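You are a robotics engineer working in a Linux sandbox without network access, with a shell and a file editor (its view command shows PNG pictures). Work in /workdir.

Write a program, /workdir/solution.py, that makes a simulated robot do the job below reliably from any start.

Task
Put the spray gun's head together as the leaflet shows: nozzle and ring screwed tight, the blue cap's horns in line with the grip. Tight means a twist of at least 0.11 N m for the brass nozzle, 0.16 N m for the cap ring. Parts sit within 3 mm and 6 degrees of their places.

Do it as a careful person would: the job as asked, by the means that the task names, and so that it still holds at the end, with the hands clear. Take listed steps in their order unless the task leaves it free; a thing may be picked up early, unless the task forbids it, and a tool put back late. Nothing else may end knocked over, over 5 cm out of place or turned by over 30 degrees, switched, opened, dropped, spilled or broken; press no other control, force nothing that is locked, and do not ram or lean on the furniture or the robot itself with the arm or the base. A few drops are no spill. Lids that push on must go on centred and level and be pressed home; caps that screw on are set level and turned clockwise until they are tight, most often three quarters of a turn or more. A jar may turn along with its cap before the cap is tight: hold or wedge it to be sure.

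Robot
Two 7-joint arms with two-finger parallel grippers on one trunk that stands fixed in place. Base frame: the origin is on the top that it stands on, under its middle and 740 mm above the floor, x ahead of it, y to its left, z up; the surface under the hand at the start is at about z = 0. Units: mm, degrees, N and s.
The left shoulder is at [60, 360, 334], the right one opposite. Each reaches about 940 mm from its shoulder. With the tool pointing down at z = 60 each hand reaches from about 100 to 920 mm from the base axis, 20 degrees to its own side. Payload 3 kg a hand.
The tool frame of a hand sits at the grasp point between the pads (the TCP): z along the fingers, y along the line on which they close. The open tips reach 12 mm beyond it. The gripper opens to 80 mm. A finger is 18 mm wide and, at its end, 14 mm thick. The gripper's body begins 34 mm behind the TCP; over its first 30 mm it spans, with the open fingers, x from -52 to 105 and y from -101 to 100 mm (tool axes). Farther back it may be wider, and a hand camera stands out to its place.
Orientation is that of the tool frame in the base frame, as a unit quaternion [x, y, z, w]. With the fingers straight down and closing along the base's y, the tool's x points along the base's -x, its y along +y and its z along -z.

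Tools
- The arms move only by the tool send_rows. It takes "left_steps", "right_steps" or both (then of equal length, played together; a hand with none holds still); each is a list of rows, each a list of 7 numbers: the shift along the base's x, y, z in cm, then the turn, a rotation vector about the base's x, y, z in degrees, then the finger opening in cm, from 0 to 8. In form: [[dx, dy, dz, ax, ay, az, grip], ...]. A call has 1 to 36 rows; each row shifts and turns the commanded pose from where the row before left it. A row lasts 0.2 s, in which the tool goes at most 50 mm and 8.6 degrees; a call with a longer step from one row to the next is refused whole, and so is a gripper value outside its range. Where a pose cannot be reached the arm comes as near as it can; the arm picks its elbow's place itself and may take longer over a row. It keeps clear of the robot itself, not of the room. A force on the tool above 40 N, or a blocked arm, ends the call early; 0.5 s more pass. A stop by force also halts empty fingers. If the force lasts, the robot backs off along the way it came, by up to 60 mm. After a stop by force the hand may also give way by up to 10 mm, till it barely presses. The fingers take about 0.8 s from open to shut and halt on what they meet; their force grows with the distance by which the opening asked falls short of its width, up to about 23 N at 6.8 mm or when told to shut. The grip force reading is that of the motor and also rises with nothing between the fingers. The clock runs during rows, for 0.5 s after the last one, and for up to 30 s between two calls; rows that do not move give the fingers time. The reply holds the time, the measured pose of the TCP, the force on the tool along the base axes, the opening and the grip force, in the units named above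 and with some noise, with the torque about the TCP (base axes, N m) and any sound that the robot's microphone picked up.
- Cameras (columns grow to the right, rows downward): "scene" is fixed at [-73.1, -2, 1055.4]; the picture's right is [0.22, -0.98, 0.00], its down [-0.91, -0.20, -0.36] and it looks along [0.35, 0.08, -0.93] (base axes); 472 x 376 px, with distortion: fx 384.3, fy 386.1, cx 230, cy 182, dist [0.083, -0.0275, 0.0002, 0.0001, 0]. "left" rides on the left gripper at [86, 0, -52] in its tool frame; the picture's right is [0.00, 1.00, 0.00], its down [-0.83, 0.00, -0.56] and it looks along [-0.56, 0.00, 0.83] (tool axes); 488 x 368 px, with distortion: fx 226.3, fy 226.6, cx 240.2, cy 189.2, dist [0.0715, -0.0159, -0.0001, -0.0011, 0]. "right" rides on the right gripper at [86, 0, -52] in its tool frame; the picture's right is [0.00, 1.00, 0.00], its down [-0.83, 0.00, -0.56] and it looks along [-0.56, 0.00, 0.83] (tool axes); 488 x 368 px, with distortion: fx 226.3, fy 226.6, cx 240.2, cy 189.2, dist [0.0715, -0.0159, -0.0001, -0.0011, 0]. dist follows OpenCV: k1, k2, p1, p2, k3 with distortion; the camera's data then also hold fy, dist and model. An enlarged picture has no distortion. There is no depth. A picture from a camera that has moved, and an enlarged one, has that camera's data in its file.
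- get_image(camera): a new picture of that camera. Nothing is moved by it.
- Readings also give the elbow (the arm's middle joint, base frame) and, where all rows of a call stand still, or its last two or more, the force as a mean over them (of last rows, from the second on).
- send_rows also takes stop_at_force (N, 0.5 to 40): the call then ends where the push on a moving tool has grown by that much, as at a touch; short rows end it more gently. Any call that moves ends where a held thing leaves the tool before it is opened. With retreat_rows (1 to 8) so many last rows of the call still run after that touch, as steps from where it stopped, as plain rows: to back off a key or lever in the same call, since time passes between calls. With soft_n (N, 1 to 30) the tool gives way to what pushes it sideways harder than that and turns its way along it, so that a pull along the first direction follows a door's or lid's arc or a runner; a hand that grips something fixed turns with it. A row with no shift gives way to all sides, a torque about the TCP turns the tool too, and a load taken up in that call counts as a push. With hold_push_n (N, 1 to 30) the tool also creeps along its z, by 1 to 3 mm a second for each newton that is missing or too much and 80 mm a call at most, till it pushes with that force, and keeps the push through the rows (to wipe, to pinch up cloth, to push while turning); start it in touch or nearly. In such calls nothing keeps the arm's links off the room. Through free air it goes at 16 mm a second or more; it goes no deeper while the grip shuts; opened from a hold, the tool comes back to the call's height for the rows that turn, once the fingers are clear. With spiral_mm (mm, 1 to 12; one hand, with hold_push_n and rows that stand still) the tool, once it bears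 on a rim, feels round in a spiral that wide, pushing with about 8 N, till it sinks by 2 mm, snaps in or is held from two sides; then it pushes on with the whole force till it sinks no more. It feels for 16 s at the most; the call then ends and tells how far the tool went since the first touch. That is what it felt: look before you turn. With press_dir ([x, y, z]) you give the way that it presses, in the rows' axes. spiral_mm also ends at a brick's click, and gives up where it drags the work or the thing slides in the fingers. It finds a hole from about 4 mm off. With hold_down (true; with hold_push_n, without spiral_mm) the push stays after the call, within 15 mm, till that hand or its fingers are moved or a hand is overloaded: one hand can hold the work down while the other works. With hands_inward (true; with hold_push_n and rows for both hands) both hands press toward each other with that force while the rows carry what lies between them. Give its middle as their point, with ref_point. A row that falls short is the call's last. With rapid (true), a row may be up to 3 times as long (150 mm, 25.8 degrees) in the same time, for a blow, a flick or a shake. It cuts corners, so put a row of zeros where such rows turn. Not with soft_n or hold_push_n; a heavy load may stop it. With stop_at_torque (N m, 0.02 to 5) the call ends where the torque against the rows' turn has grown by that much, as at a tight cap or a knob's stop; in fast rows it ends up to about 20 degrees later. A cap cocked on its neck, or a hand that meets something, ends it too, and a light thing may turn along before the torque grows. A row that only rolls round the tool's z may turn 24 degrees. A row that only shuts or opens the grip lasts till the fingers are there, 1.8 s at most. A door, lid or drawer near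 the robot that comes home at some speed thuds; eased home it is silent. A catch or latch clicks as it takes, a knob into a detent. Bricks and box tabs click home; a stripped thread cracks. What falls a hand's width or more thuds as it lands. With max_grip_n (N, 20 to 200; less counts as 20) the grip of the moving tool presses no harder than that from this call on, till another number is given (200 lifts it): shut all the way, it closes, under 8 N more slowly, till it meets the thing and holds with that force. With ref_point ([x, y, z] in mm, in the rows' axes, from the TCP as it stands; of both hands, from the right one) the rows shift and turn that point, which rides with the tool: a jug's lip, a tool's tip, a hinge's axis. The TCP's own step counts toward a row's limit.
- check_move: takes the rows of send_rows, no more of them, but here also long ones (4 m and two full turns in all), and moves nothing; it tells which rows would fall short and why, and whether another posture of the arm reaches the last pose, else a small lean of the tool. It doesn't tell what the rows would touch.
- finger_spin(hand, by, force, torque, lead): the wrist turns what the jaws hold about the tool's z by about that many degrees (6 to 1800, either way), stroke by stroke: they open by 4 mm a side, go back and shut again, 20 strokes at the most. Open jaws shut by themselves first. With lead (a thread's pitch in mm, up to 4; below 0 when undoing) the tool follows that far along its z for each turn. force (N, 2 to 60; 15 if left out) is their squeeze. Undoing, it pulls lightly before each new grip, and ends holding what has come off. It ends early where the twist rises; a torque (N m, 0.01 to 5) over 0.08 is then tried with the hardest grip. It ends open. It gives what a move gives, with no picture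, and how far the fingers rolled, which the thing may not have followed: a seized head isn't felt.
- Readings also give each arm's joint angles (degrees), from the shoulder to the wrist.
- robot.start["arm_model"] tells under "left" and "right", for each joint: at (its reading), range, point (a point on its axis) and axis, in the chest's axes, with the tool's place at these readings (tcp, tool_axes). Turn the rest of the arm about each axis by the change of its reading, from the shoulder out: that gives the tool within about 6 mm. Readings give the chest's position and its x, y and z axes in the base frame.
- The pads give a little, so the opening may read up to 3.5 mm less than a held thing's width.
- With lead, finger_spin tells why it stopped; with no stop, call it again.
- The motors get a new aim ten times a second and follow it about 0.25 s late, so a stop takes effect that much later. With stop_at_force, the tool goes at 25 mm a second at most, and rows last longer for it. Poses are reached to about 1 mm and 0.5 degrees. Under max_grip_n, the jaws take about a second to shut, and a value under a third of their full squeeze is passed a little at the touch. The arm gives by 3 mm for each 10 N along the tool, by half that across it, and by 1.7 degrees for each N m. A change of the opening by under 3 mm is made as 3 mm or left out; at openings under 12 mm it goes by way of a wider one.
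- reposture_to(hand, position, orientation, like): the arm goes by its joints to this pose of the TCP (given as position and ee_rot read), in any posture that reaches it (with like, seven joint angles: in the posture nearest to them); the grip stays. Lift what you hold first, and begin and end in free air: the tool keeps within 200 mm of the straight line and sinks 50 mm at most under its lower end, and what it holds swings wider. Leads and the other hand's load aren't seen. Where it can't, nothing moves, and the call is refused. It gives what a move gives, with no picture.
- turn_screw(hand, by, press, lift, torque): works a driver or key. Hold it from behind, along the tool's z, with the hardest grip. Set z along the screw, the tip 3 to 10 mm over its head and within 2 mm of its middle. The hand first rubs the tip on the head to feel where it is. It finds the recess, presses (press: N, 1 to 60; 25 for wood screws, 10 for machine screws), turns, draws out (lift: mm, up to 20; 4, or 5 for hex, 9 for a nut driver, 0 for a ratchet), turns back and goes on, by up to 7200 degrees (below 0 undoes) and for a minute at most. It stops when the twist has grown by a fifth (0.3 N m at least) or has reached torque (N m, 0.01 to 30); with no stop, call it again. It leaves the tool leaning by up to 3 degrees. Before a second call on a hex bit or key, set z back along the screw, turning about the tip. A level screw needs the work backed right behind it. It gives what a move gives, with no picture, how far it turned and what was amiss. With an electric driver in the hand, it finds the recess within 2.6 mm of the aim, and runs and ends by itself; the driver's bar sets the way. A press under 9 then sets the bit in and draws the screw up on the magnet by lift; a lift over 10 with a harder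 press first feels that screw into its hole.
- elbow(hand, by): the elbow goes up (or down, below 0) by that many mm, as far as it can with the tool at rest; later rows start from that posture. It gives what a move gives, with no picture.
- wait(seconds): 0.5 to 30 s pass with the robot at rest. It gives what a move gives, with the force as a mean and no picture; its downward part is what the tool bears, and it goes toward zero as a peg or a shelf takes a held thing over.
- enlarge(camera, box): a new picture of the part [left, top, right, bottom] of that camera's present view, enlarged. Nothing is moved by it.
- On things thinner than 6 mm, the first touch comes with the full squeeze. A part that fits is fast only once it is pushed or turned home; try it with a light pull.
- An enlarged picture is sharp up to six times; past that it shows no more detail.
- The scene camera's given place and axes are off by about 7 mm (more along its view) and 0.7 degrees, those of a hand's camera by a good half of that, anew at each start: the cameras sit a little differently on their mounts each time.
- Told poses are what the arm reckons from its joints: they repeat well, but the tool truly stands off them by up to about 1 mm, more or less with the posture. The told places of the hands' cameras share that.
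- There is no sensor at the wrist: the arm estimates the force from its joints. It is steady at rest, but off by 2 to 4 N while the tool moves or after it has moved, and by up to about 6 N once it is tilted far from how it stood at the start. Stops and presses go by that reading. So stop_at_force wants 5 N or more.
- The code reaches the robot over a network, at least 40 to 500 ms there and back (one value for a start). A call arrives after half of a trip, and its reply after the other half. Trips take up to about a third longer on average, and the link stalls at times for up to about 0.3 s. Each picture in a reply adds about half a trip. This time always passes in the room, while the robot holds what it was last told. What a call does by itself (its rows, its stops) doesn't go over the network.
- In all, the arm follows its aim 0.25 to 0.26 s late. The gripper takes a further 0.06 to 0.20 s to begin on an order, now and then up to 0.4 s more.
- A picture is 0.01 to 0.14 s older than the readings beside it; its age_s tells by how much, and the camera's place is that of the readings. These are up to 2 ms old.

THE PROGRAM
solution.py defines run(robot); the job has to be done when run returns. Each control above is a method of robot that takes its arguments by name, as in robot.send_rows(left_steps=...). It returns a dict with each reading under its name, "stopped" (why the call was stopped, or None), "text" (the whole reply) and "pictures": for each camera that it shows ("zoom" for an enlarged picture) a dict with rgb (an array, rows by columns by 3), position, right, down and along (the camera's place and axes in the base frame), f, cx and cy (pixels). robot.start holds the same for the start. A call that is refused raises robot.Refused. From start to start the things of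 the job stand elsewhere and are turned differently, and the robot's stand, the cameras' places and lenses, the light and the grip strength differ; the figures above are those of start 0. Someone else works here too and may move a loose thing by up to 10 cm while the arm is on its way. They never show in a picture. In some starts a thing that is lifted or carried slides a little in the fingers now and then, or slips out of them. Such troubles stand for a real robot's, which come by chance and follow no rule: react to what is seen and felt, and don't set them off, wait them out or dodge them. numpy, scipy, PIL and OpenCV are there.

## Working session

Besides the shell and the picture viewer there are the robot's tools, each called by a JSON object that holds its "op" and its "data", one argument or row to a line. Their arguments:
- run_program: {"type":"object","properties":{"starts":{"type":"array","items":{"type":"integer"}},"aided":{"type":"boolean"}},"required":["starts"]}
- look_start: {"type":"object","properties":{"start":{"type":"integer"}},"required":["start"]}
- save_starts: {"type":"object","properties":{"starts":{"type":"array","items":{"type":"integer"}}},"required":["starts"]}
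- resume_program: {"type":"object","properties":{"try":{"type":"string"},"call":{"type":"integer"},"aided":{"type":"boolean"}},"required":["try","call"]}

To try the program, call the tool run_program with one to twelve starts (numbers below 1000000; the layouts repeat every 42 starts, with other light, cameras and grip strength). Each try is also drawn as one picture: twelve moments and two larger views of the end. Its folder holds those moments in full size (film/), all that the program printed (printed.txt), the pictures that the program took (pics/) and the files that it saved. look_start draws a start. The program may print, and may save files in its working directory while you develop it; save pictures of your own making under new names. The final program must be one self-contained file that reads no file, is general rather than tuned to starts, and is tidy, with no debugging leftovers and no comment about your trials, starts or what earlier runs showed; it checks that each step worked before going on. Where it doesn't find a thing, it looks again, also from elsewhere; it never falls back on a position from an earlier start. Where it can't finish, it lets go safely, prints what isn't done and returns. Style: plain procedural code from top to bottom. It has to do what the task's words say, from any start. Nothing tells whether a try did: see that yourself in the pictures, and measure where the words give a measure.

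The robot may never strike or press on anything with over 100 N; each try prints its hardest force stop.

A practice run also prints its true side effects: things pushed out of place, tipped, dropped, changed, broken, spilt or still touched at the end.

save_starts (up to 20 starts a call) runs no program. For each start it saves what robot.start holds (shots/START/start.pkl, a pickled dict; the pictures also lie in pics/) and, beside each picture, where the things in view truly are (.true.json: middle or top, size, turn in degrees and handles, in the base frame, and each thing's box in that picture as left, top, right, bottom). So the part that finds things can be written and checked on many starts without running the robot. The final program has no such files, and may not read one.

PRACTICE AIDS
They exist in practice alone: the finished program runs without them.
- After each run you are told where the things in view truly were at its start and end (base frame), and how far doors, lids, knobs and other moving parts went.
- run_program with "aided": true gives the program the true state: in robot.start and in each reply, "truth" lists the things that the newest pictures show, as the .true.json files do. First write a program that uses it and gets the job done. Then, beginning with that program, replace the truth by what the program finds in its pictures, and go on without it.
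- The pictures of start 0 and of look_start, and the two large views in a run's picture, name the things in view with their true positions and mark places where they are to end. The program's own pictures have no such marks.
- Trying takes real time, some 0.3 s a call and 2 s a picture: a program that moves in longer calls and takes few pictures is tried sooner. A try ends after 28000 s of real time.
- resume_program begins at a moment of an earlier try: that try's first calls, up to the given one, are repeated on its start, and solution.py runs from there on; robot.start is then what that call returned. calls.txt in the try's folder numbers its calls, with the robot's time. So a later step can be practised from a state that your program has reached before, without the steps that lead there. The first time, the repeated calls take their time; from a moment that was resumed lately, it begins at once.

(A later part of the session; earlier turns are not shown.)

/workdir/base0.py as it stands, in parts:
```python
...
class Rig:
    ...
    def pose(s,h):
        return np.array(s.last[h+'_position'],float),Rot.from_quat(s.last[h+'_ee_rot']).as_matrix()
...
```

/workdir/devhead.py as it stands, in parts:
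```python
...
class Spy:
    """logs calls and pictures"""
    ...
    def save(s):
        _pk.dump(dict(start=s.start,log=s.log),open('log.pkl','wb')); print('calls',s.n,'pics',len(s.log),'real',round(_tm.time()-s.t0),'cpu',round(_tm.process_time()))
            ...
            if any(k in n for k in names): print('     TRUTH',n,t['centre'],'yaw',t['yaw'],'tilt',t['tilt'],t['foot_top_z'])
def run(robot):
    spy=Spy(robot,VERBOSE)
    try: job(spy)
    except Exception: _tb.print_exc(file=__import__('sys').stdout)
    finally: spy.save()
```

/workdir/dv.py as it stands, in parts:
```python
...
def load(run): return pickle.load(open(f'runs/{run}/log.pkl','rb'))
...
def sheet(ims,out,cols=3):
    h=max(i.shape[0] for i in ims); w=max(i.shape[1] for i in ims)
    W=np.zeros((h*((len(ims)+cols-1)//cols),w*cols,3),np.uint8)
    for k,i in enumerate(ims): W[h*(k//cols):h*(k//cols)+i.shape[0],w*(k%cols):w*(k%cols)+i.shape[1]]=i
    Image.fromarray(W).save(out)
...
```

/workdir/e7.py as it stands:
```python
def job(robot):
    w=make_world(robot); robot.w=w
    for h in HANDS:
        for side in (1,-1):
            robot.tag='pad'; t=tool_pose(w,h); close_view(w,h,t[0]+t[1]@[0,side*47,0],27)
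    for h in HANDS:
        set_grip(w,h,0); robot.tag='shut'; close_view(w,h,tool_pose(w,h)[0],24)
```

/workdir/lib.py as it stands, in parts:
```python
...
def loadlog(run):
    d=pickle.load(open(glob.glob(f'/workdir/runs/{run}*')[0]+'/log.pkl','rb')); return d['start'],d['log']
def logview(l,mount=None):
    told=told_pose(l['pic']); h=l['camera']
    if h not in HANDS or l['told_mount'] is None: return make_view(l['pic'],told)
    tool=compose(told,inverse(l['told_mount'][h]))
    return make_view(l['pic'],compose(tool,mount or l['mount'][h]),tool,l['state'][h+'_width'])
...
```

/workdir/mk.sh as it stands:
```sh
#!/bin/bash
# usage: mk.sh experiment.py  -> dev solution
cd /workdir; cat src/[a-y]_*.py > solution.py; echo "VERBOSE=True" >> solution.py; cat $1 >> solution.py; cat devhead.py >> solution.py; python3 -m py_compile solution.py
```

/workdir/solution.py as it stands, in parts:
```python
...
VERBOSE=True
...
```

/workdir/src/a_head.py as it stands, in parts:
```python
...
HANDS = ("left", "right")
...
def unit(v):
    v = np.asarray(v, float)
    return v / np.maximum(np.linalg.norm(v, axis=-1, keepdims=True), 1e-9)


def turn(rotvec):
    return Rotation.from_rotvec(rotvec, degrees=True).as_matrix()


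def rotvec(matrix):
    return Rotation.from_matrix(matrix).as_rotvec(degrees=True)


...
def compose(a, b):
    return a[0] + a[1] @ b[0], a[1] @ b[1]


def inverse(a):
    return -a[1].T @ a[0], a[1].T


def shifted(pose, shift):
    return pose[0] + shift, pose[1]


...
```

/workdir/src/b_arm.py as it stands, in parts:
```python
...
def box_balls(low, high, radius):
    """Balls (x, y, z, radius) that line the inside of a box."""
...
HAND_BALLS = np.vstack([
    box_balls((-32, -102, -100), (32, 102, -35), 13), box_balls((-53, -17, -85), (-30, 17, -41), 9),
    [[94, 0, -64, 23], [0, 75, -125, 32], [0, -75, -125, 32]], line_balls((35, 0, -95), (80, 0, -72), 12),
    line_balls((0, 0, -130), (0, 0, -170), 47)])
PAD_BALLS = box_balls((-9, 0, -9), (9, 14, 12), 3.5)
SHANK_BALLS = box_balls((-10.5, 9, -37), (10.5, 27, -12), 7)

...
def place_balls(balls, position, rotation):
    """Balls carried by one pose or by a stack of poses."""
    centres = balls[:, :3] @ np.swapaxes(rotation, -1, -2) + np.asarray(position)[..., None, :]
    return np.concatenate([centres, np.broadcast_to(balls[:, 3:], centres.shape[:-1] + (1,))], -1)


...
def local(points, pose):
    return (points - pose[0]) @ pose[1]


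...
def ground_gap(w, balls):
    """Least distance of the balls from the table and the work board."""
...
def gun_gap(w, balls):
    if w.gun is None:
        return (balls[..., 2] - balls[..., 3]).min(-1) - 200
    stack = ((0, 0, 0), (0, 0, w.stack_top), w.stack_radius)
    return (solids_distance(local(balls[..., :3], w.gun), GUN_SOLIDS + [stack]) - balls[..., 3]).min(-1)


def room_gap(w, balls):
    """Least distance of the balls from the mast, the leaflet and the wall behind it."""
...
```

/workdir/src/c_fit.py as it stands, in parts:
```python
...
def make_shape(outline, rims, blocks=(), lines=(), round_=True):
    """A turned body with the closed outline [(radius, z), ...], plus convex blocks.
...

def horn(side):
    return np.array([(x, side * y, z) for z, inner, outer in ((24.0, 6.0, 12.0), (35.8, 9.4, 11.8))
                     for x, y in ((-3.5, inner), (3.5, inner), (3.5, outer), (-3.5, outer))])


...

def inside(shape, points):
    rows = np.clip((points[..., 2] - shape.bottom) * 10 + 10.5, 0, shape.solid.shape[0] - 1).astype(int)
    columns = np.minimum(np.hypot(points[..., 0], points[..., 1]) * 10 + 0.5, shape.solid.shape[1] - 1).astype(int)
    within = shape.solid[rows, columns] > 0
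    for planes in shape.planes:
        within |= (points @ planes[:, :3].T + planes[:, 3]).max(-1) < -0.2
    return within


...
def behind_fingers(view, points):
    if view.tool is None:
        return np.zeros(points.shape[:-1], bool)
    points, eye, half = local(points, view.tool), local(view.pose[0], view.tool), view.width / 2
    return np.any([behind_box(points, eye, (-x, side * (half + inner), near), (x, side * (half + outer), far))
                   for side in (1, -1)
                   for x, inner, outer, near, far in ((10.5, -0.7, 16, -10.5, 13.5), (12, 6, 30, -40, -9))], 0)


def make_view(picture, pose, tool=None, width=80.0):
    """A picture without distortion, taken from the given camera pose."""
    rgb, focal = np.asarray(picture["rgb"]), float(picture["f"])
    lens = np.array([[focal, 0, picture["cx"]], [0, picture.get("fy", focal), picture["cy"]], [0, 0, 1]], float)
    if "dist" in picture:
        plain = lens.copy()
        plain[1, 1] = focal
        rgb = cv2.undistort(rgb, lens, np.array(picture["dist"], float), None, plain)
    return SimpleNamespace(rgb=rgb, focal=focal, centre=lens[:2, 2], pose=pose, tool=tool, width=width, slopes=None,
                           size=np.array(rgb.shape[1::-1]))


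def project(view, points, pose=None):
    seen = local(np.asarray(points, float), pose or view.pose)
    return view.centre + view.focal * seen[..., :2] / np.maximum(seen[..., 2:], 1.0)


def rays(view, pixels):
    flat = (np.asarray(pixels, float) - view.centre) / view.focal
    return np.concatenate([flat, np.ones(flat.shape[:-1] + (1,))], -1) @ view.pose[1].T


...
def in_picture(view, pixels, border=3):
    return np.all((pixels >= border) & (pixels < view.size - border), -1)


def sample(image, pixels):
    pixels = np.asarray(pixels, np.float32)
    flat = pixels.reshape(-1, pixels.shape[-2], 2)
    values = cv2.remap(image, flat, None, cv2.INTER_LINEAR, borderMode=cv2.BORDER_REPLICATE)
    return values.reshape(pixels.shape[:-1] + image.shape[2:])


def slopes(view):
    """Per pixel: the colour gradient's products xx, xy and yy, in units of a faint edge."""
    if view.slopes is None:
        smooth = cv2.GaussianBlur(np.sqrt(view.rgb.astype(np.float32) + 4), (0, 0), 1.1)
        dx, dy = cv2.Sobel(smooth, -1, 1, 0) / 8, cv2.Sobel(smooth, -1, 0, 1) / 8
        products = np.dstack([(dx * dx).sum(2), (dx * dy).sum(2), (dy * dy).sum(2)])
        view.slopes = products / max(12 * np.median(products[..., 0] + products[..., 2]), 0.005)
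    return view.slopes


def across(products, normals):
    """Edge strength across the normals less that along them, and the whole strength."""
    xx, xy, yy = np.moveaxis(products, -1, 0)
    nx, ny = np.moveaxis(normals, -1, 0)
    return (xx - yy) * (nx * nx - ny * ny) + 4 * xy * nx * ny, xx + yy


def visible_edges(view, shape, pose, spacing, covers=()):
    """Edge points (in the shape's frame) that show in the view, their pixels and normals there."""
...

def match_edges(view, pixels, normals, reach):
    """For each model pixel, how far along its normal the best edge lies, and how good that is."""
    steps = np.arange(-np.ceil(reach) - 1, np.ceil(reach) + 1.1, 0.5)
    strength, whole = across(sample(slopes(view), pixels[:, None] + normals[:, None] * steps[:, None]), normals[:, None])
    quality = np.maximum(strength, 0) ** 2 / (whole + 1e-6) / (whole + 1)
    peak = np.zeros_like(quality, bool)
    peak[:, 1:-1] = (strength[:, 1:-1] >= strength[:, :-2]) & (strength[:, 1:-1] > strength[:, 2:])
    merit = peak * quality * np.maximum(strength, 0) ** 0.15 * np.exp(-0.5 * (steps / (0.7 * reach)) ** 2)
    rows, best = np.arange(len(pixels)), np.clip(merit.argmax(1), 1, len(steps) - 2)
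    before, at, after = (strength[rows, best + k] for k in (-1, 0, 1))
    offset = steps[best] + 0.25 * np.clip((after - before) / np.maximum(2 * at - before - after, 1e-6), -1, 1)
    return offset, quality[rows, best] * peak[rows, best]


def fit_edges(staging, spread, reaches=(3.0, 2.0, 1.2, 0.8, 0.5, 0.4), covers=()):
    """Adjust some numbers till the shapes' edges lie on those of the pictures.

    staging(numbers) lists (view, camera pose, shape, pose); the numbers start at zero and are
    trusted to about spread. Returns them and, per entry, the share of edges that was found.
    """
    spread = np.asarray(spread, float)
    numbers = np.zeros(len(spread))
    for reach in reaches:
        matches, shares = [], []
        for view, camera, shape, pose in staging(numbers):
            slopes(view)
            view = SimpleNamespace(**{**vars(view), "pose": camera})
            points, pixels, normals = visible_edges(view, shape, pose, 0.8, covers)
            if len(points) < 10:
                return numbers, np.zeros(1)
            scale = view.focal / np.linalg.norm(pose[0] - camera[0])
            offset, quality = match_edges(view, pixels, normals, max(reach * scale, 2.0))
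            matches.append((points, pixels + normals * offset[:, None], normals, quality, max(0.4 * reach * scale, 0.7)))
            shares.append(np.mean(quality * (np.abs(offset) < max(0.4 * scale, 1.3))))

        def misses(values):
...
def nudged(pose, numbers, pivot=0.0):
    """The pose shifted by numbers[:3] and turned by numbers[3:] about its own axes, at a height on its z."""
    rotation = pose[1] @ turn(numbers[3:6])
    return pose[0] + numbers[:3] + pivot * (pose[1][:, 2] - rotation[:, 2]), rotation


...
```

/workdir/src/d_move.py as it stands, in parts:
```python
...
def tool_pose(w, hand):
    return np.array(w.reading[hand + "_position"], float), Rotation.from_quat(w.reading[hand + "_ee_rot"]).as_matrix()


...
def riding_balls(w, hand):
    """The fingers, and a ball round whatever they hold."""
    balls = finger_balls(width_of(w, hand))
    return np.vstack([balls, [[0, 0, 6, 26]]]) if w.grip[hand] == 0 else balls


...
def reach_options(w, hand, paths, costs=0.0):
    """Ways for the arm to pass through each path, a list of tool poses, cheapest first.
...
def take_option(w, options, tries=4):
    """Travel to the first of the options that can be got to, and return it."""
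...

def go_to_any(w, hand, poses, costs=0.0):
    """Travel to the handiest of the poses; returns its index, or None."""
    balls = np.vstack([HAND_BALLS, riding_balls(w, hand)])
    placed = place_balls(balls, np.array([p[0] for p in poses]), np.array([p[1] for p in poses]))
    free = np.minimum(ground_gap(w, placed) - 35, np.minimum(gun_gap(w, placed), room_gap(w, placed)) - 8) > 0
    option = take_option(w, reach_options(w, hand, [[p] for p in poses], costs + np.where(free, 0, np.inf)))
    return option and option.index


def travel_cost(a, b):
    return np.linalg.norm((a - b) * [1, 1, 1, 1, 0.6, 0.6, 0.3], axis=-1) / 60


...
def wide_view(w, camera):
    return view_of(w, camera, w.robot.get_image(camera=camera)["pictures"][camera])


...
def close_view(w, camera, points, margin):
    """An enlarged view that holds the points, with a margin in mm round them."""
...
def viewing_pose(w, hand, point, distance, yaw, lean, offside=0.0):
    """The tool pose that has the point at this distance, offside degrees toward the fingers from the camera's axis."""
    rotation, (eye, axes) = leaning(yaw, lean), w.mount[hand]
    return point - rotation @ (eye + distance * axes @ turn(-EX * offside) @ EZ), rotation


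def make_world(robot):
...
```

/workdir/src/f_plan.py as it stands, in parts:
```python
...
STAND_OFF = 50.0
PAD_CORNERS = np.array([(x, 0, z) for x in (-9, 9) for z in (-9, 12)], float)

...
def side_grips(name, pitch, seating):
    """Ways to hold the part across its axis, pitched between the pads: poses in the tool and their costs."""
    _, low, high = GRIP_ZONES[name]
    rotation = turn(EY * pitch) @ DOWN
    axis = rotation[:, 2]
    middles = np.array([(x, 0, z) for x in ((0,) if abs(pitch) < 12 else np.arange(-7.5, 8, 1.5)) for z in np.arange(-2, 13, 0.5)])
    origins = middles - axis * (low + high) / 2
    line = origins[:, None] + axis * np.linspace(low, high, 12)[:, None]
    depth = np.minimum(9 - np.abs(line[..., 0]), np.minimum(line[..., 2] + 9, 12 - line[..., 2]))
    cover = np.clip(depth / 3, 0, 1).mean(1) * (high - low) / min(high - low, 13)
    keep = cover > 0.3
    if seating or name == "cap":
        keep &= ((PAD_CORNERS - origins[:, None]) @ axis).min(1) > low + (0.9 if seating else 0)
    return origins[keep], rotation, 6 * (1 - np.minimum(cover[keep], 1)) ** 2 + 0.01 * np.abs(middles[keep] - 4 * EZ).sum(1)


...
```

```bash
cd /workdir; cat > t4.py <<'EOF'
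from lib import *
from scipy.optimize import least_squares
cams=[]
for i in range(12):
    s,L=loadlog(f'018_start{i}')
    for k,h in enumerate(HANDS):
        ls=[L[2+2*k],L[3+2*k],L[6+k]]; vs=[logview(l) for l in ls]
        for v,wd in zip(vs,(80,80,0)): v.pose=ls[0]['told_mount'][h]; v.half=wd/2
        cams.append(vs)
def segs(g):
    a,z0,t1,t2,t1b,tipx,tipz,x2=g
    return np.array([[(a,t1,z0+1),(a,t1b,8.5)],[(-a+1.5,t2,z0+x2),(a-1.5,t2,z0+x2)],[(-a,1,z0),(-a,7,z0)],[(tipx,2,tipz),(tipx,7.5,tipz)],[(-a,0,z0+.7),(-a,0,z0+5)]])
def pts(g,v,j):
    S=segs(g); S=S if j<2 else S[:4]
    P=np.concatenate([np.linspace(a,b,10) for a,b in S]); T=np.repeat(unit(S[:,1]-S[:,0]),10,0)
    P=P+[0,v.half,0]
    sides=[(1,),(-1,),(1,-1)][j]
    return np.concatenate([P*[1,s,1] for s in sides]),np.concatenate([T*[1,s,1] for s in sides])
def cam(v,x): return compose(v.pose,(x[:3],turn(x[3:6])))
g=np.array([8.8,-6.3,9.1,8.2,9.1,8.3,11.6,0.]); X=np.zeros((24,6))
# coarse
for c,vs in enumerate(cams):
    best=(-1,)
    G=np.array(list(itertools.product(np.arange(-14,14.1,.7),np.arange(-14,14.1,.7),np.arange(-21,21.1,1.5))))
    sc=0
    for j,v in enumerate(vs[:2]):
        P,T=pts(g,v,j); P=P[::2];T=T[::2]; px0=project(v,P); n=unit(project(v,P+.05*T)-px0)[:,::-1]*[1,-1]
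        seen=local(P,v.pose)[None]-G[:,None]; px=v.centre+v.focal*seen[...,:2]/seen[...,2:]
        S=slopes(v); S=cv2.GaussianBlur(S/(S[...,:1]+S[...,2:]+30),(0,0),3)
        sc=sc+across(sample(S,px),n)[0].mean(1)
    X[c,:3]=G[sc.argmax()]; print(c,X[c,:3],round(sc.max(),2))
for reach in (12,6,3,2):
    M=[]
    for c,vs in enumerate(cams):
        for j,v in enumerate(vs):
            P,T=pts(g,v,j); px=project(v,P,cam(v,X[c])); n=unit(project(v,P+.05*T,cam(v,X[c]))-px)[:,::-1]*[1,-1]
            off,q=match_edges(v,px,n,reach); M.append((c,j,v,px+n*off[:,None],n,q))
    def res(z):
        gg=z[:8]; XX=z[8:].reshape(24,6)
        r=[np.sum((project(v,pts(gg,v,j)[0],cam(v,XX[c]))-t)*n,1)*q for c,j,v,t,n,q in M]
        return np.concatenate(r+[(XX/[40,40,60,.4,.4,.4]).ravel(),[(gg[6]-11.6)*100,(gg[5]-gg[0]+.5)*100,gg[7]*3]])
    z=np.r_[g,X.ravel()]
    for it in range(2):
        r=res(z); J=np.stack([(res(z+1e-3*e)-r)/1e-3 for e in np.eye(len(z))],1); W=1/(1+(r/(reach/4))**2); W[-147:]=1
        z=z-np.linalg.solve((J.T*W)@J,(J.T*W)@r)
    g=z[:8]; X=z[8:].reshape(24,6); print(reach,g,np.median(np.abs(res(z))))
print(X); print(X.mean(0),X.std(0))
for k in range(5):
    print(k,[np.round(np.median(np.concatenate([np.sum((project(v,pts(g,v,j)[0],cam(v,X[c]))-t)*n,1)[10*k:10*k+10] for c,j,v,t,n,q in M if j==jj])),2) for jj in range(3)])
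ims=[]
for c in (1,8):
    for j,v in enumerate(cams[c]):
        im=v.rgb.copy()
        for p in project(v,pts(g,v,j)[0],cam(v,X[c])): cv2.circle(im,tuple(np.int32(p*16)),16,(0,255,0),-1,cv2.LINE_AA,4)
        ims.append(im)
sheet(ims,'pics/m.png',3); pickle.dump((g,X),open('pads.pkl','wb'))
EOF
sed -i "s#glob.glob(f'/workdir/runs/{run}\*')\[0\]#sorted(glob.glob(f'/workdir/runs/{run}*'),key=len)[0]#" lib.py; time python3 t4.py
```

```text
Traceback (most recent call last):
  File "/workdir/t4.py", line 30, in <module>
    sc=sc+across(sample(S,px),n)[0].mean(1)
                 ~~~~~~^^^^^^
  File "/workdir/src/c_fit.py", line 138, in sample
    values = cv2.remap(image, flat, None, cv2.INTER_LINEAR, borderMode=cv2.BORDER_REPLICATE)
cv2.error: OpenCV(4.12.0) /io/opencv/modules/imgproc/src/imgwarp.cpp:1713: error: (-215:Assertion failed) dst.cols < SHRT_MAX && dst.rows < SHRT_MAX && src.cols < SHRT_MAX && src.rows < SHRT_MAX in function 'remap'


real	0m0.720s
user	0m0.729s
sys	0m0.131s
```

View /workdir/pics/m.png

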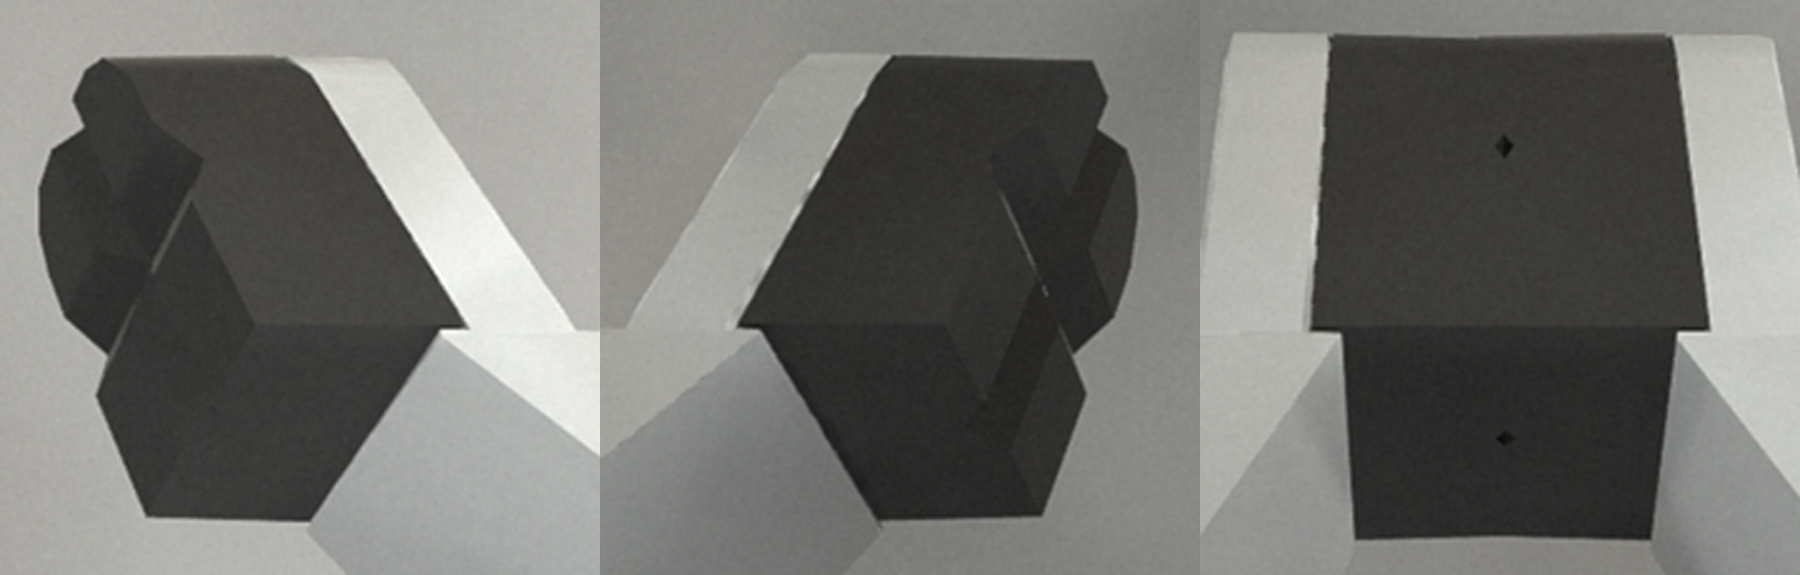

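```bash
cd /workdir; python3 - <<'EOF'
s=open('src/c_fit.py').read()
a=s.index('def sample('); b=s.index('def slopes(')
s=s[:a]+'''def sample(image, pixels):
    count = pixels[..., 0].size
    flat = np.resize(pixels.astype(np.float32), (count // 1024 + 1, 1024, 2))
    values = cv2.remap(image, flat, None, cv2.INTER_LINEAR, borderMode=cv2.BORDER_REPLICATE)
    return values.reshape((-1,) + image.shape[2:])[:count].reshape(pixels.shape[:-1] + image.shape[2:])


'''+s[b:]
open('src/c_fit.py','w').write(s)
EOF
time python3 t4.py
```

```text
0 [-4.2 -0.  -1.5] 0.76
1 [-3.5  5.6  7.5] 0.63
2 [ 1.4 -0.  -1.5] 0.59
3 [  2.8   1.4 -12. ] 0.71
4 [-0.7  0.7 -9. ] 0.83
5 [ 1.4 -2.8 -4.5] 0.65
6 [  2.8   0.7 -10.5] 0.64
7 [-0.7 -0.  -4.5] 0.75
8 [-0. -0. -3.] 0.57
9 [-1.4  3.5  6. ] 0.6
10 [ 0.7  2.8 -6. ] 0.58
11 [-2.8 -0.  -3. ] 0.67
12 [-2.8  2.8  4.5] 0.53
13 [-0.  -0.7  6. ] 0.69
14 [-3.5  2.8 -3. ] 0.46
15 [  2.8   3.5 -12. ] 0.62
16 [1.4 1.4 0. ] 0.69
17 [-0.   4.2 -3. ] 0.56
18 [ -1.4  -0.  -15. ] 0.69
19 [-0.   0.7  4.5] 0.69
20 [6.3 0.7 0. ] 0.69
21 [ 4.2 -2.8 -1.5] 0.78
22 [ 1.4 -0.   0. ] 0.69
23 [-0. -0.  0.] 0.58
12 [ 9.77 -3.39  8.1   6.75  8.1   9.27 11.6  -1.63] 0.3255347756254422
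6 [ 9.78 -2.36  8.09  6.73  8.09  9.27 11.6  -1.64] 0.2512042815124305
3 [ 9.78 -2.29  8.09  6.73  8.09  9.27 11.6  -1.65] 0.24701649992740338
2 [ 9.77 -2.28  8.09  6.73  8.09  9.27 11.6  -1.64] 0.24116231252121723
[[ -2.94  -1.7    1.96   0.08  -0.3    0.53]
 [ -3.21   3.96  11.37  -0.05   0.05  -0.01]
 [  1.55  -1.47   2.5    0.17   0.11   0.19]
 [  2.5   -0.69  -8.49  -0.36   0.28   0.25]
 [ -1.77  -1.8   -5.39  -0.47   0.46  -0.27]
 [  1.79  -4.29  -0.9    0.14  -0.14  -0.17]
 [  2.22  -1.96  -5.91  -0.76   0.25   0.37]
 [ -1.33  -1.63  -0.27   0.04   0.07  -0.32]
 [  0.43  -1.73   0.38  -0.    -0.29  -0.25]
 [ -0.77   2.29   9.76   0.16  -0.19   0.11]
 [  1.37  -0.09  -1.9   -0.58  -0.2   -0.01]
 [ -2.32  -1.26   1.21   0.17   0.04   0.28]
 [ -2.4    0.99   7.15   0.26  -0.08   0.5 ]
 [ -0.64  -1.02   9.42   0.78   0.26  -0.19]
 [ -3.9    1.03   0.23  -0.28  -0.05  -0.37]
 [  2.77   0.28  -8.07  -0.65   0.18   0.15]
 [  0.94  -1.04   3.09  -0.36   0.04  -0.28]
 [  0.21   1.9    1.3   -0.36  -0.1   -0.21]
 [ -1.29  -2.03 -10.19  -0.48   0.21   0.21]
 [  0.54  -0.04   7.72   0.39  -0.21   0.15]
 [  5.28  -0.32   3.63   0.17   0.42   0.22]
 [  4.8   -3.12   2.08   0.62  -0.31  -0.01]
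 [  1.27  -0.96   3.46   0.19   0.1   -0.17]
 [ -0.13  -1.16   2.48   0.45  -0.14  -0.09]]
[ 0.21 -0.66  1.11 -0.03  0.02  0.03] [2.35 1.74 5.64 0.4  0.22 0.26]
0 [np.float64(-0.03), np.float64(-0.06), np.float64(-0.03)]
1 [np.float64(0.01), np.float64(0.0), np.float64(0.04)]
2 [np.float64(-0.1), np.float64(0.08), np.float64(0.08)]
3 [np.float64(-0.01), np.float64(-0.03), np.float64(0.04)]
4 [np.float64(-0.02), np.float64(0.08), np.float64(0.01)]
real	0m12.425s
user	0m13.480s
sys	0m0.280s
```

View /workdir/pics/m.png

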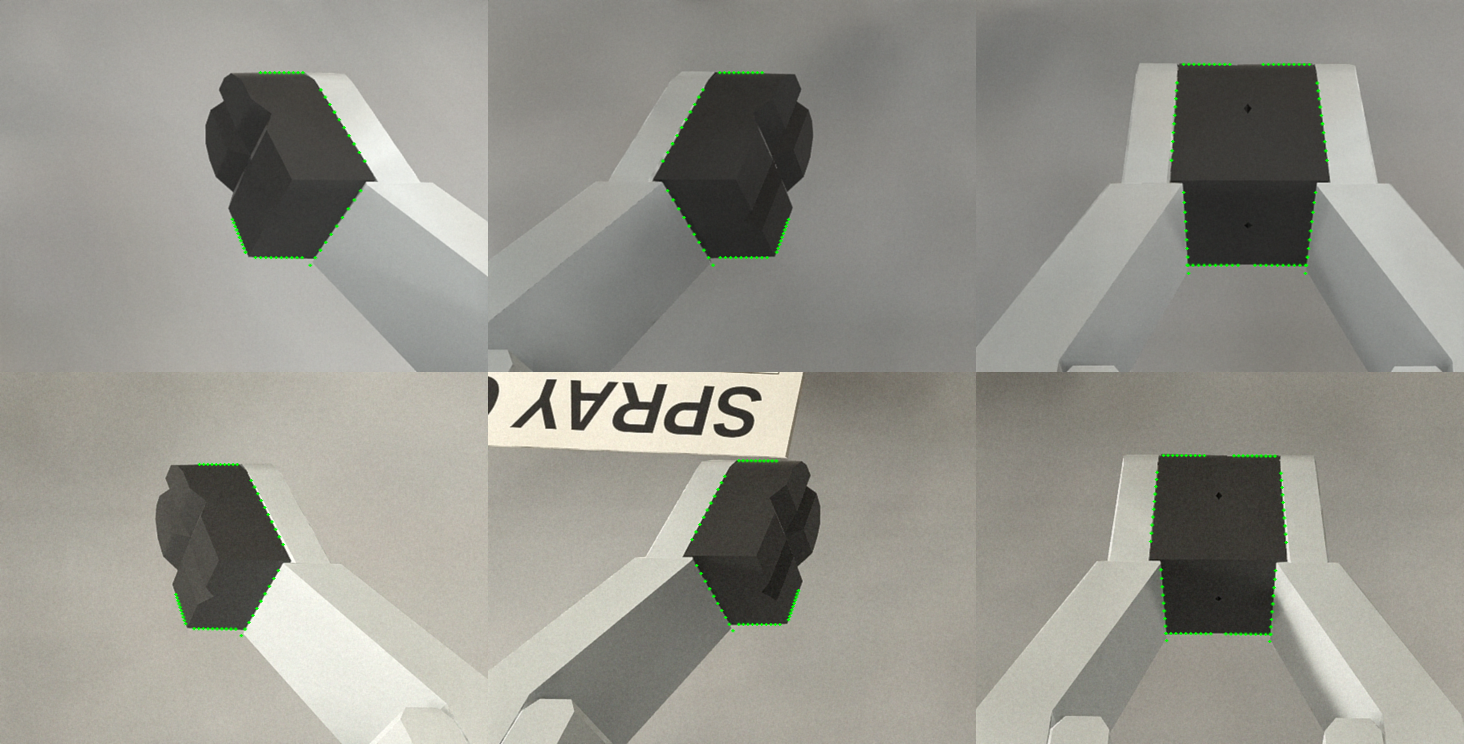

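```bash
cd /workdir; python3 - <<'EOF'
s=open('t4.py').read()
s=s.replace('''    a,z0,t1,t2,t1b,tipx,tipz,x2=g
''','''    a,z0,t1,t2,t1b,tipx,tipz,x2,u0,sh=g
''').replace("[(-a,0,z0+.7),(-a,0,z0+5)]])","[(a,7.1,z0),(a,7.8,z0)],[(-a,u0,z0+.7),(-a,u0,z0+5)]])").replace("S=S if j<2 else S[:4]","S=S if j<2 else S[:5]").replace("P=P+[0,v.half,0]","P=P+[0,v.half if j<2 else g[9],0]")
s=s.replace("g=np.array([8.8,-6.3,9.1,8.2,9.1,8.3,11.6,0.])","g=np.array([9,-4.5,8.3,7,8.3,8.5,11.6,0.,0,0])").replace("z[:8]","z[:10]").replace("z[8:]","z[10:]").replace("gg[7]*3]","gg[7]*30]").replace("range(5):\n    print(k","range(5):\n    print(k")
s=s.replace("print(c,X[c,:3],round(sc.max(),2))","0").replace("print(X); ","print(X[:4]); ")
s+='''
for c in range(0,24,3):
    v=cams[c][2]; C=cam(v,X[c]); v2=SimpleNamespace(**{**vars(v),'pose':C}); gray=cv2.GaussianBlur(v.rgb.astype(np.float32).mean(2),(0,0),1.5); out=[]
    for P,ax,val in (((0,0,g[1]),2,g[1]),((g[0],0,3.5),0,g[0])):
        p=project(v2,np.array(P,float)).round().astype(int); win=gray[p[1]-18:p[1]+19,p[0]-8:p[0]+9]; wt=np.maximum(win.min()*.5+np.median(win)*.5-win,0); yy,xx=np.mgrid[-18:19,-8:9]
        q=p+[(wt*xx).sum()/wt.sum(),(wt*yy).sum()/wt.sum()]; d=rays(v2,q); out.append(C[0]+d*(val-C[0][ax])/d[ax])
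    print(c,*out)
'''
open('t4.py','w').write(s)
EOF
time python3 t4.py
```

```text
12 [ 8.39 -3.84  8.45  7.1   8.46  7.88 11.6  -0.18 -0.94 -0.31] 0.233637331873401
6 [  6.2    0.08  -4.17  -5.17  -4.17   5.7   11.6   -0.13 -11.11  10.19] 0.2277604133029346
3 [ 7.96 -3.36  6.31  5.01  6.31  7.46 11.6  -0.05 -2.72  1.48] 0.08553199286579215
2 [ 7.51 -2.66  4.07  2.82  4.07  7.01 11.6  -0.03 -4.57  3.34] 0.17584489964310962
[[-2.82  2.16 11.23 -0.28 -0.28  0.52]
 [-3.09  7.78 19.7  -0.12  0.08 -0.04]
 [ 1.52  2.35 11.82 -0.24  0.1   0.21]
 [ 2.4   4.61  0.9   0.28  0.25  0.27]]
[ 0.21  3.69 10.22 -0.01  0.02  0.03] [2.24 1.78 5.4  0.18 0.23 0.27]
0 [np.float64(-0.09), np.float64(-0.07), np.float64(0.01)]
1 [np.float64(-0.0), np.float64(-0.0), np.float64(0.02)]
2 [np.float64(0.18), np.float64(0.07), np.float64(0.06)]
3 [np.float64(0.06), np.float64(-0.05), np.float64(0.07)]
4 [np.float64(0.06), np.float64(-0.13), np.float64(0.09)]
0 [ 0.37  0.01 -2.66] [ 7.51 -0.04  5.51]
3 [ 0.33  0.02 -2.66] [ 7.51 -0.01  5.58]
6 [ 0.33  0.05 -2.66] [7.51 0.04 5.54]
9 [ 0.3  -0.02 -2.66] [ 7.51 -0.01  5.43]
12 [ 0.36 -0.02 -2.66] [7.51 0.01 5.44]
15 [ 0.3  -0.06 -2.66] [ 7.51 -0.05  5.54]
18 [ 0.31 -0.01 -2.66] [ 7.51 -0.    5.53]
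21 [ 0.33  0.03 -2.66] [7.51 0.01 5.49]
real	0m14.460s
user	0m15.351s
sys	0m0.476s
```

```bash
cd /workdir; sed -i 's/gg\[7\]\*30\]/gg[7]*30,gg[8]*100]/; s/W\[-147:\]/W[-148:]/' t4.py; python3 t4.py | head -22; python3 - <<'EOF'
from lib import *
g,X=pickle.load(open('pads.pkl','rb')); s,L=loadlog('018_start0'); m0=pickle.load(open('mount0.pkl','rb'))
m=compose(L[2]['told_mount']['right'],(X[1,:3],turn(X[1,3:])))
print('pads',m[0],'head',m0[0]); print('TCP as seen by pad calib, in head-calib tool frame',compose(m0,inverse(m))[0])
EOF
```

```text
12 [ 8.59 -4.2   9.62  8.23  9.62  8.08 11.6  -0.18 -0.   -1.28] 0.23511425195015329
6 [ 8.68 -3.98  9.51  8.15  9.52  8.18 11.6  -0.3  -0.   -1.2 ] 0.21683458457472424
3 [ 8.69 -3.98  9.51  8.16  9.52  8.18 11.6  -0.28 -0.   -1.21] 0.21503744811707004
2 [ 8.69 -3.98  9.52  8.18  9.53  8.18 11.6  -0.26 -0.   -1.22] 0.21285141196547475
[[ -3.05  -1.93  -0.02  -0.07  -0.28   0.51]
 [ -3.3    4.24   9.48   0.03   0.05  -0.03]
 [  1.59  -1.74   0.58  -0.01   0.09   0.2 ]
 [  2.62   1.18 -11.49   0.66   0.26   0.28]]
[ 0.21 -0.15 -1.16  0.23  0.02  0.02] [2.49 1.98 6.   0.22 0.22 0.26]
0 [np.float64(-0.2), np.float64(0.08), np.float64(0.12)]
1 [np.float64(0.09), np.float64(-0.19), np.float64(-0.06)]
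2 [np.float64(-0.0), np.float64(-0.01), np.float64(-0.01)]
3 [np.float64(-0.04), np.float64(-0.03), np.float64(0.06)]
4 [np.float64(-0.08), np.float64(0.13), np.float64(-0.12)]
0 [ 0.01  0.02 -3.98] [ 8.69 -0.06  4.83]
3 [ 0.02  0.01 -3.98] [8.69 0.   4.88]
6 [ 0.06  0.06 -3.98] [8.69 0.05 4.9 ]
9 [ 0.03 -0.02 -3.98] [ 8.69 -0.02  4.84]
12 [ 0.03 -0.01 -3.98] [ 8.69 -0.01  4.82]
15 [ 0.04 -0.07 -3.98] [ 8.69 -0.05  4.87]
18 [ 0.01  0.01 -3.98] [8.69 0.   4.86]
21 [-0.03  0.01 -3.98] [8.69 0.02 4.83]
pads [ 78.06  -2.39 -46.55] head [ 79.04  -1.55 -47.58]
TCP as seen by pad calib, in head-calib tool frame [ 0.7   0.88 -1.52]
```

```bash
cd /workdir; python3 - <<'EOF'
s=open('t4.py').read()
s=s.replace("gg[7]*30,gg[8]*100]","gg[7]*1,gg[8]*100],XX[:,3:].mean(0)*300").replace("W[-148:]","W[-151:]").replace("for reach in (12,6,3,2)","for reach in (12,6,3,2,2)")
open('t4.py','w').write(s)
EOF
python3 t4.py | head -22;  python3 -c "
import pickle;print(pickle.load(open('pads.pkl','rb'))[0].round(3))"
```

```text
12 [ 8.63 -4.15  9.56  8.15  9.56  8.12 11.6  -0.25 -0.   -1.22] 0.23517015026828206
6 [ 8.75 -3.9   9.41  8.01  9.41  8.24 11.6  -0.41 -0.   -1.1 ] 0.21243145050557688
3 [ 8.75 -3.9   9.4   8.01  9.4   8.25 11.6  -0.42 -0.   -1.09] 0.21055341909642433
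2 [ 8.75 -3.9   9.41  8.01  9.41  8.25 11.6  -0.41 -0.   -1.1 ] 0.20777996704408963
2 [ 8.75 -3.9   9.41  8.01  9.4   8.25 11.6  -0.41 -0.   -1.1 ] 0.20553475757681416
[[ -3.02  -2.3    0.3   -0.3   -0.3    0.5 ]
 [ -3.29   3.91   9.74  -0.19   0.05  -0.04]
 [  1.58  -2.06   0.86  -0.21   0.09   0.18]
 [  2.64   0.67 -11.12   0.37   0.24   0.26]]
[ 0.22 -0.53 -0.86  0.    0.    0.01] [2.47 1.96 5.98 0.22 0.22 0.26]
0 [np.float64(-0.03), np.float64(-0.04), np.float64(-0.01)]
1 [np.float64(-0.1), np.float64(-0.11), np.float64(0.04)]
2 [np.float64(-0.16), np.float64(-0.11), np.float64(-0.01)]
3 [np.float64(-0.11), np.float64(-0.14), np.float64(0.05)]
4 [np.float64(-0.18), np.float64(-0.07), np.float64(-0.13)]
0 [ 0.01  0.03 -3.9 ] [ 8.75 -0.05  4.87]
3 [ 0.04  0.01 -3.9 ] [ 8.75 -0.    4.92]
6 [ 0.07  0.05 -3.9 ] [8.75 0.04 4.93]
9 [ 0.03 -0.02 -3.9 ] [ 8.75 -0.01  4.88]
12 [ 0.02  0.01 -3.9 ] [8.75 0.01 4.85]
15 [ 0.05 -0.07 -3.9 ] [ 8.75 -0.05  4.91]
18 [ 0.02  0.01 -3.9 ] [8.75 0.   4.9 ]
[ 8.751 -3.896  9.405  8.009  9.405  8.25  11.6   -0.415 -0.    -1.095]
```

```bash
cd /workdir; python3 - <<'EOF'
s=open('src/c_fit.py').read()
s=s.replace('''def horn(side):''','''def wire_shape(lines):
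    """A shape that is only some straight edges."""
    return make_shape([(0, 0), (0.1, 0), (0, 0.1)], (), lines=lines, round_=False)


def loop(corners):
    return list(zip(corners, corners[1:] + corners[:1]))


def horn(side):''')
s=s.replace('''def inside(shape, points):''','''# Edges of an open finger's pad that the hand's own camera sees; y counts from the pad's face.
PAD_EDGES = np.array([[(8.75, 9.4, -2.9), (8.75, 9.4, 8.5)], [(-6.2, 8, -4.3), (7.2, 8, -4.3)],
                      [(-8.75, 1, -3.9), (-8.75, 7, -3.9)], [(8.25, 2, 11.6), (8.25, 7.5, 11.6)],
                      [(-8.75, 0, -3.2), (-8.75, 0, 1.1)]])


def inside(shape, points):''',1)
s=s.replace("((10.5, -0.7, 16, -10.5, 13.5), (12, 6, 30, -40, -9))","((9.8, -0.7, 15, -5, 13), (12, 7, 30, -40, -4))")
s=s.replace('''def match_edges(''','''def edge_scores(view, pixels, normals, blur):
    """How well each stack of pixels lies on edges across the normals, give or take blur pixels."""
    blur = max(round(blur), 1)
    if blur not in view.blurred:
        products = slopes(view)
        strength = products[..., :1] + products[..., 2:]
        view.blurred[blur] = cv2.GaussianBlur(products / (strength + 3), (0, 0), blur) * (1 + blur / 2)
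    strength = across(sample(view.blurred[blur], pixels), normals)[0]
    return (np.clip(strength, -0.2, 1) * in_picture(view, pixels)).mean(-1)


def grid(*axes):
    return np.stack(np.meshgrid(*axes, indexing="ij"), -1).reshape(-1, len(axes))


def span(reach, step):
    return np.linspace(-reach, reach, 2 * int(np.ceil(reach / step)) + 1)


def best_shift(view, shape, pose, shifts, blur, count=90, covers=()):
    """The shift of the pose under which the shape's edges show best (blur in mm), and its score."""
    points, _, normals = visible_edges(view, shape, pose, blur, covers)
    if len(points) < 10:
        return pose, 0.0
    some = np.linspace(0, len(points) - 1, min(count, len(points))).astype(int)
    pixels = project(view, pose[0] + points[some] @ pose[1].T + shifts[:, None])
    scores = edge_scores(view, pixels, normals[some], blur * view.focal / np.linalg.norm(pose[0] - view.pose[0]))
    return shifted(pose, shifts[scores.argmax()]), scores.max()


def match_edges(''',1)
s=s.replace("slopes=None,\n                           size=","slopes=None,\n                           blurred={}, size=")
s=s.replace("def fit_edges(staging, spread, reaches=(3.0, 2.0, 1.2, 0.8, 0.5, 0.4), covers=()):","def fit_edges(staging, spread, reaches=(3.0, 2.0, 1.2, 0.8, 0.5, 0.4), covers=(), spacing=0.8):").replace("visible_edges(view, shape, pose, 0.8, covers)","visible_edges(view, shape, pose, spacing, covers)")
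open('src/c_fit.py','w').write(s)
s=open('src/b_arm.py').read()
s=s.replace("PAD_BALLS = box_balls((-9, 0, -9), (9, 14, 12), 3.5)","PAD_BALLS = box_balls((-9, 0, -5), (9, 14, 12), 3.5)").replace("box_balls((-10.5, 9, -37), (10.5, 27, -12), 7)","np.vstack([box_balls((-10.5, 12, -37), (10.5, 28, -18), 7), box_balls((-9.5, 8, -20), (9.5, 21, -4), 6)])")
open('src/b_arm.py','w').write(s)
s=open('src/f_plan.py').read()
s=s.replace("for z in (-9, 12)], float)","for z in (-4.5, 12)], float)").replace("line[..., 2] + 9, 12","line[..., 2] + 4.5, 12").replace("np.arange(-2, 13, 0.5)","np.arange(0, 14, 0.5)")
open('src/f_plan.py','w').write(s)
EOF
cat > src/e_look.py <<'EOF'


# ---------------------------------------------------------------- finding things

def calibrate(w, hand):
    """Find how the hand's camera really sits, from the open fingers' pads in its picture."""
    origin, told = (np.zeros(3), np.eye(3)), w.told_mount[hand]
    pads = wire_shape([(edge + [0, 40, 0]) * [1, side, 1] for edge in PAD_EDGES for side in (1, -1)])
    position, rotation = tool_pose(w, hand)
    views = [close_view(w, hand, position + side * 45 * rotation[:, 1], 27) for side in (1, -1)]
    shifts = grid(span(12, 0.8), span(12, 0.8), span(24, 1.6)) @ told[1].T
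    scores = 0
    for view in views:
        view.pose, view.tool = told, None
        points, _, normals = visible_edges(view, pads, origin, 2.0)
        scores += edge_scores(view, project(view, points - shifts[:, None]), normals, 3)
    rough = shifted(told, shifts[scores.argmax()])
    numbers, shares = fit_edges(lambda x: [(view, nudged(rough, x), pads, origin) for view in views],
                                [5, 5, 5, 0.25, 0.25, 0.25], (1.0, 0.6, 0.4, 0.3), spacing=0.4)
    if shares.min() > 0.5:
        w.mount[hand] = nudged(rough, numbers)
    return shares.min() > 0.5


def look_down(w, point, hands=HANDS, height=520.0):
    """Bring a hand's camera high over the point; returns that hand, or None."""
    options = []
    for hand in hands:
        choices = grid([0, -30, 30, -60, 60, -90, 90, 180], [-32, -20], [0, 50, -50])
        poses = [viewing_pose(w, hand, point, height + rise, yaw, lean, -32 - lean) for yaw, lean, rise in choices]
        options += free_options(w, hand, poses, np.abs(choices - [0, -32, 0]) @ [0.03, 0.05, 0.02])
    option = take_option(w, sorted(options, key=lambda option: option.cost))
    return option and option.hand
EOF
python3 - <<'EOF'
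s=open('/workdir/src/d_move.py').read()
a=s.index('def go_to_any'); b=s.index('def travel_cost')
s=s[:a]+'''def free_options(w, hand, poses, costs=0.0):
    """Options for reaching those of the poses that lie well in free air."""
    balls = np.vstack([HAND_BALLS, riding_balls(w, hand)])
    placed = place_balls(balls, np.array([p[0] for p in poses]), np.array([p[1] for p in poses]))
    free = np.minimum(ground_gap(w, placed) - 35, np.minimum(gun_gap(w, placed), room_gap(w, placed)) - 8) > 0
    return reach_options(w, hand, [[p] for p in poses], costs + np.where(free, 0, np.inf))


def go_to_any(w, hand, poses, costs=0.0):
    """Travel to the handiest of the poses; returns its index, or None."""
    option = take_option(w, free_options(w, hand, poses, costs))
    return option and option.index


'''+s[b:]
open('/workdir/src/d_move.py','w').write(s)
s=open('/workdir/devhead.py').read()
s=s.replace('''def run(robot):
    spy=Spy(robot,VERBOSE)
    try: job(spy)
    except Exception: _tb.print_exc(file=__import__('sys').stdout)
    finally: spy.save()
''','''def run(robot):
    import sys
    spy=Spy(robot,True); out=sys.stdout
    if not VERBOSE: sys.stdout=open('dbg.txt','w',buffering=1)
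    try: job(spy)
    except Exception:
        _tb.print_exc(file=sys.stdout); print(_tb.format_exc().split('\\n')[-2][:200],file=out)
    finally: spy.save(); sys.stdout=out
''')
open('/workdir/devhead.py','w').write(s)
EOF
sed -i 's/echo "VERBOSE=True"/echo "VERBOSE=${2:-True}"/' mk.sh
python3 - <<'EOF'
from lib import *
w=SimpleNamespace(mount={'r':(np.array([86,0,-52.]),np.array([[0,1,0],[-.83,0,-.56],[-.56,0,.83]]).T)})
for lean in (-32,-20):
    p=viewing_pose(w,'r',np.array([300,0,0.]),520,0,lean,-32-lean); print(p[0],compose(p,w.mount['r'])[0])
    p=viewing_pose(w,'r',np.array([300,0,0.]),520,0,lean,32+lean); print(p[0],compose(p,w.mount['r'])[0])
EOF
```

```text
[327.14   0.   430.66] [281.76   0.   520.33]
[327.14   0.   430.66] [281.76   0.   520.33]
[344.79   0.   442.05] [281.76   0.   520.33]
[134.73   0.   389.65] [ 71.7    0.   467.93]
```

```bash
cd /workdir; cat > e8.py <<'EOF'
def job(robot):
    w=make_world(robot); robot.w=w
    robot.tag='pad'
    for h in HANDS: print(calibrate(w,h),rotvec(w.told_mount[h][1].T@w.mount[h][1]),w.mount[h][0])
    h=look_down(w,np.array([290,-90,0.]),height=560); robot.tag='first'; wide_view(w,h)
    T=robot.truth; c=np.array(T['spray gun work board']['centre'])*[1,1,0]
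    if abs(c[1]+90)>150:
        h=look_down(w,c+[10,0,0],height=540)
    robot.tag='second'; wide_view(w,h)
    robot.tag='tile'
    for dx,dy in grid([-120,90],[-250,0,250]): close_view(w,h,c+[dx,dy,0],135)
    T=robot.truth if 0 else T
    robot.tag='gun'; close_view(w,h,c+[-20,10,100],120)
    robot.tag='head'; close_view(w,h,c+[-20,-4,150],30)
    for n,t in T.items():
        if 'spray' not in n: robot.tag=n; close_view(w,h,np.array(t['centre'])+np.random.uniform(-5,5,3),36)
EOF
./mk.sh e8.py False
```

```text
(no output)
```

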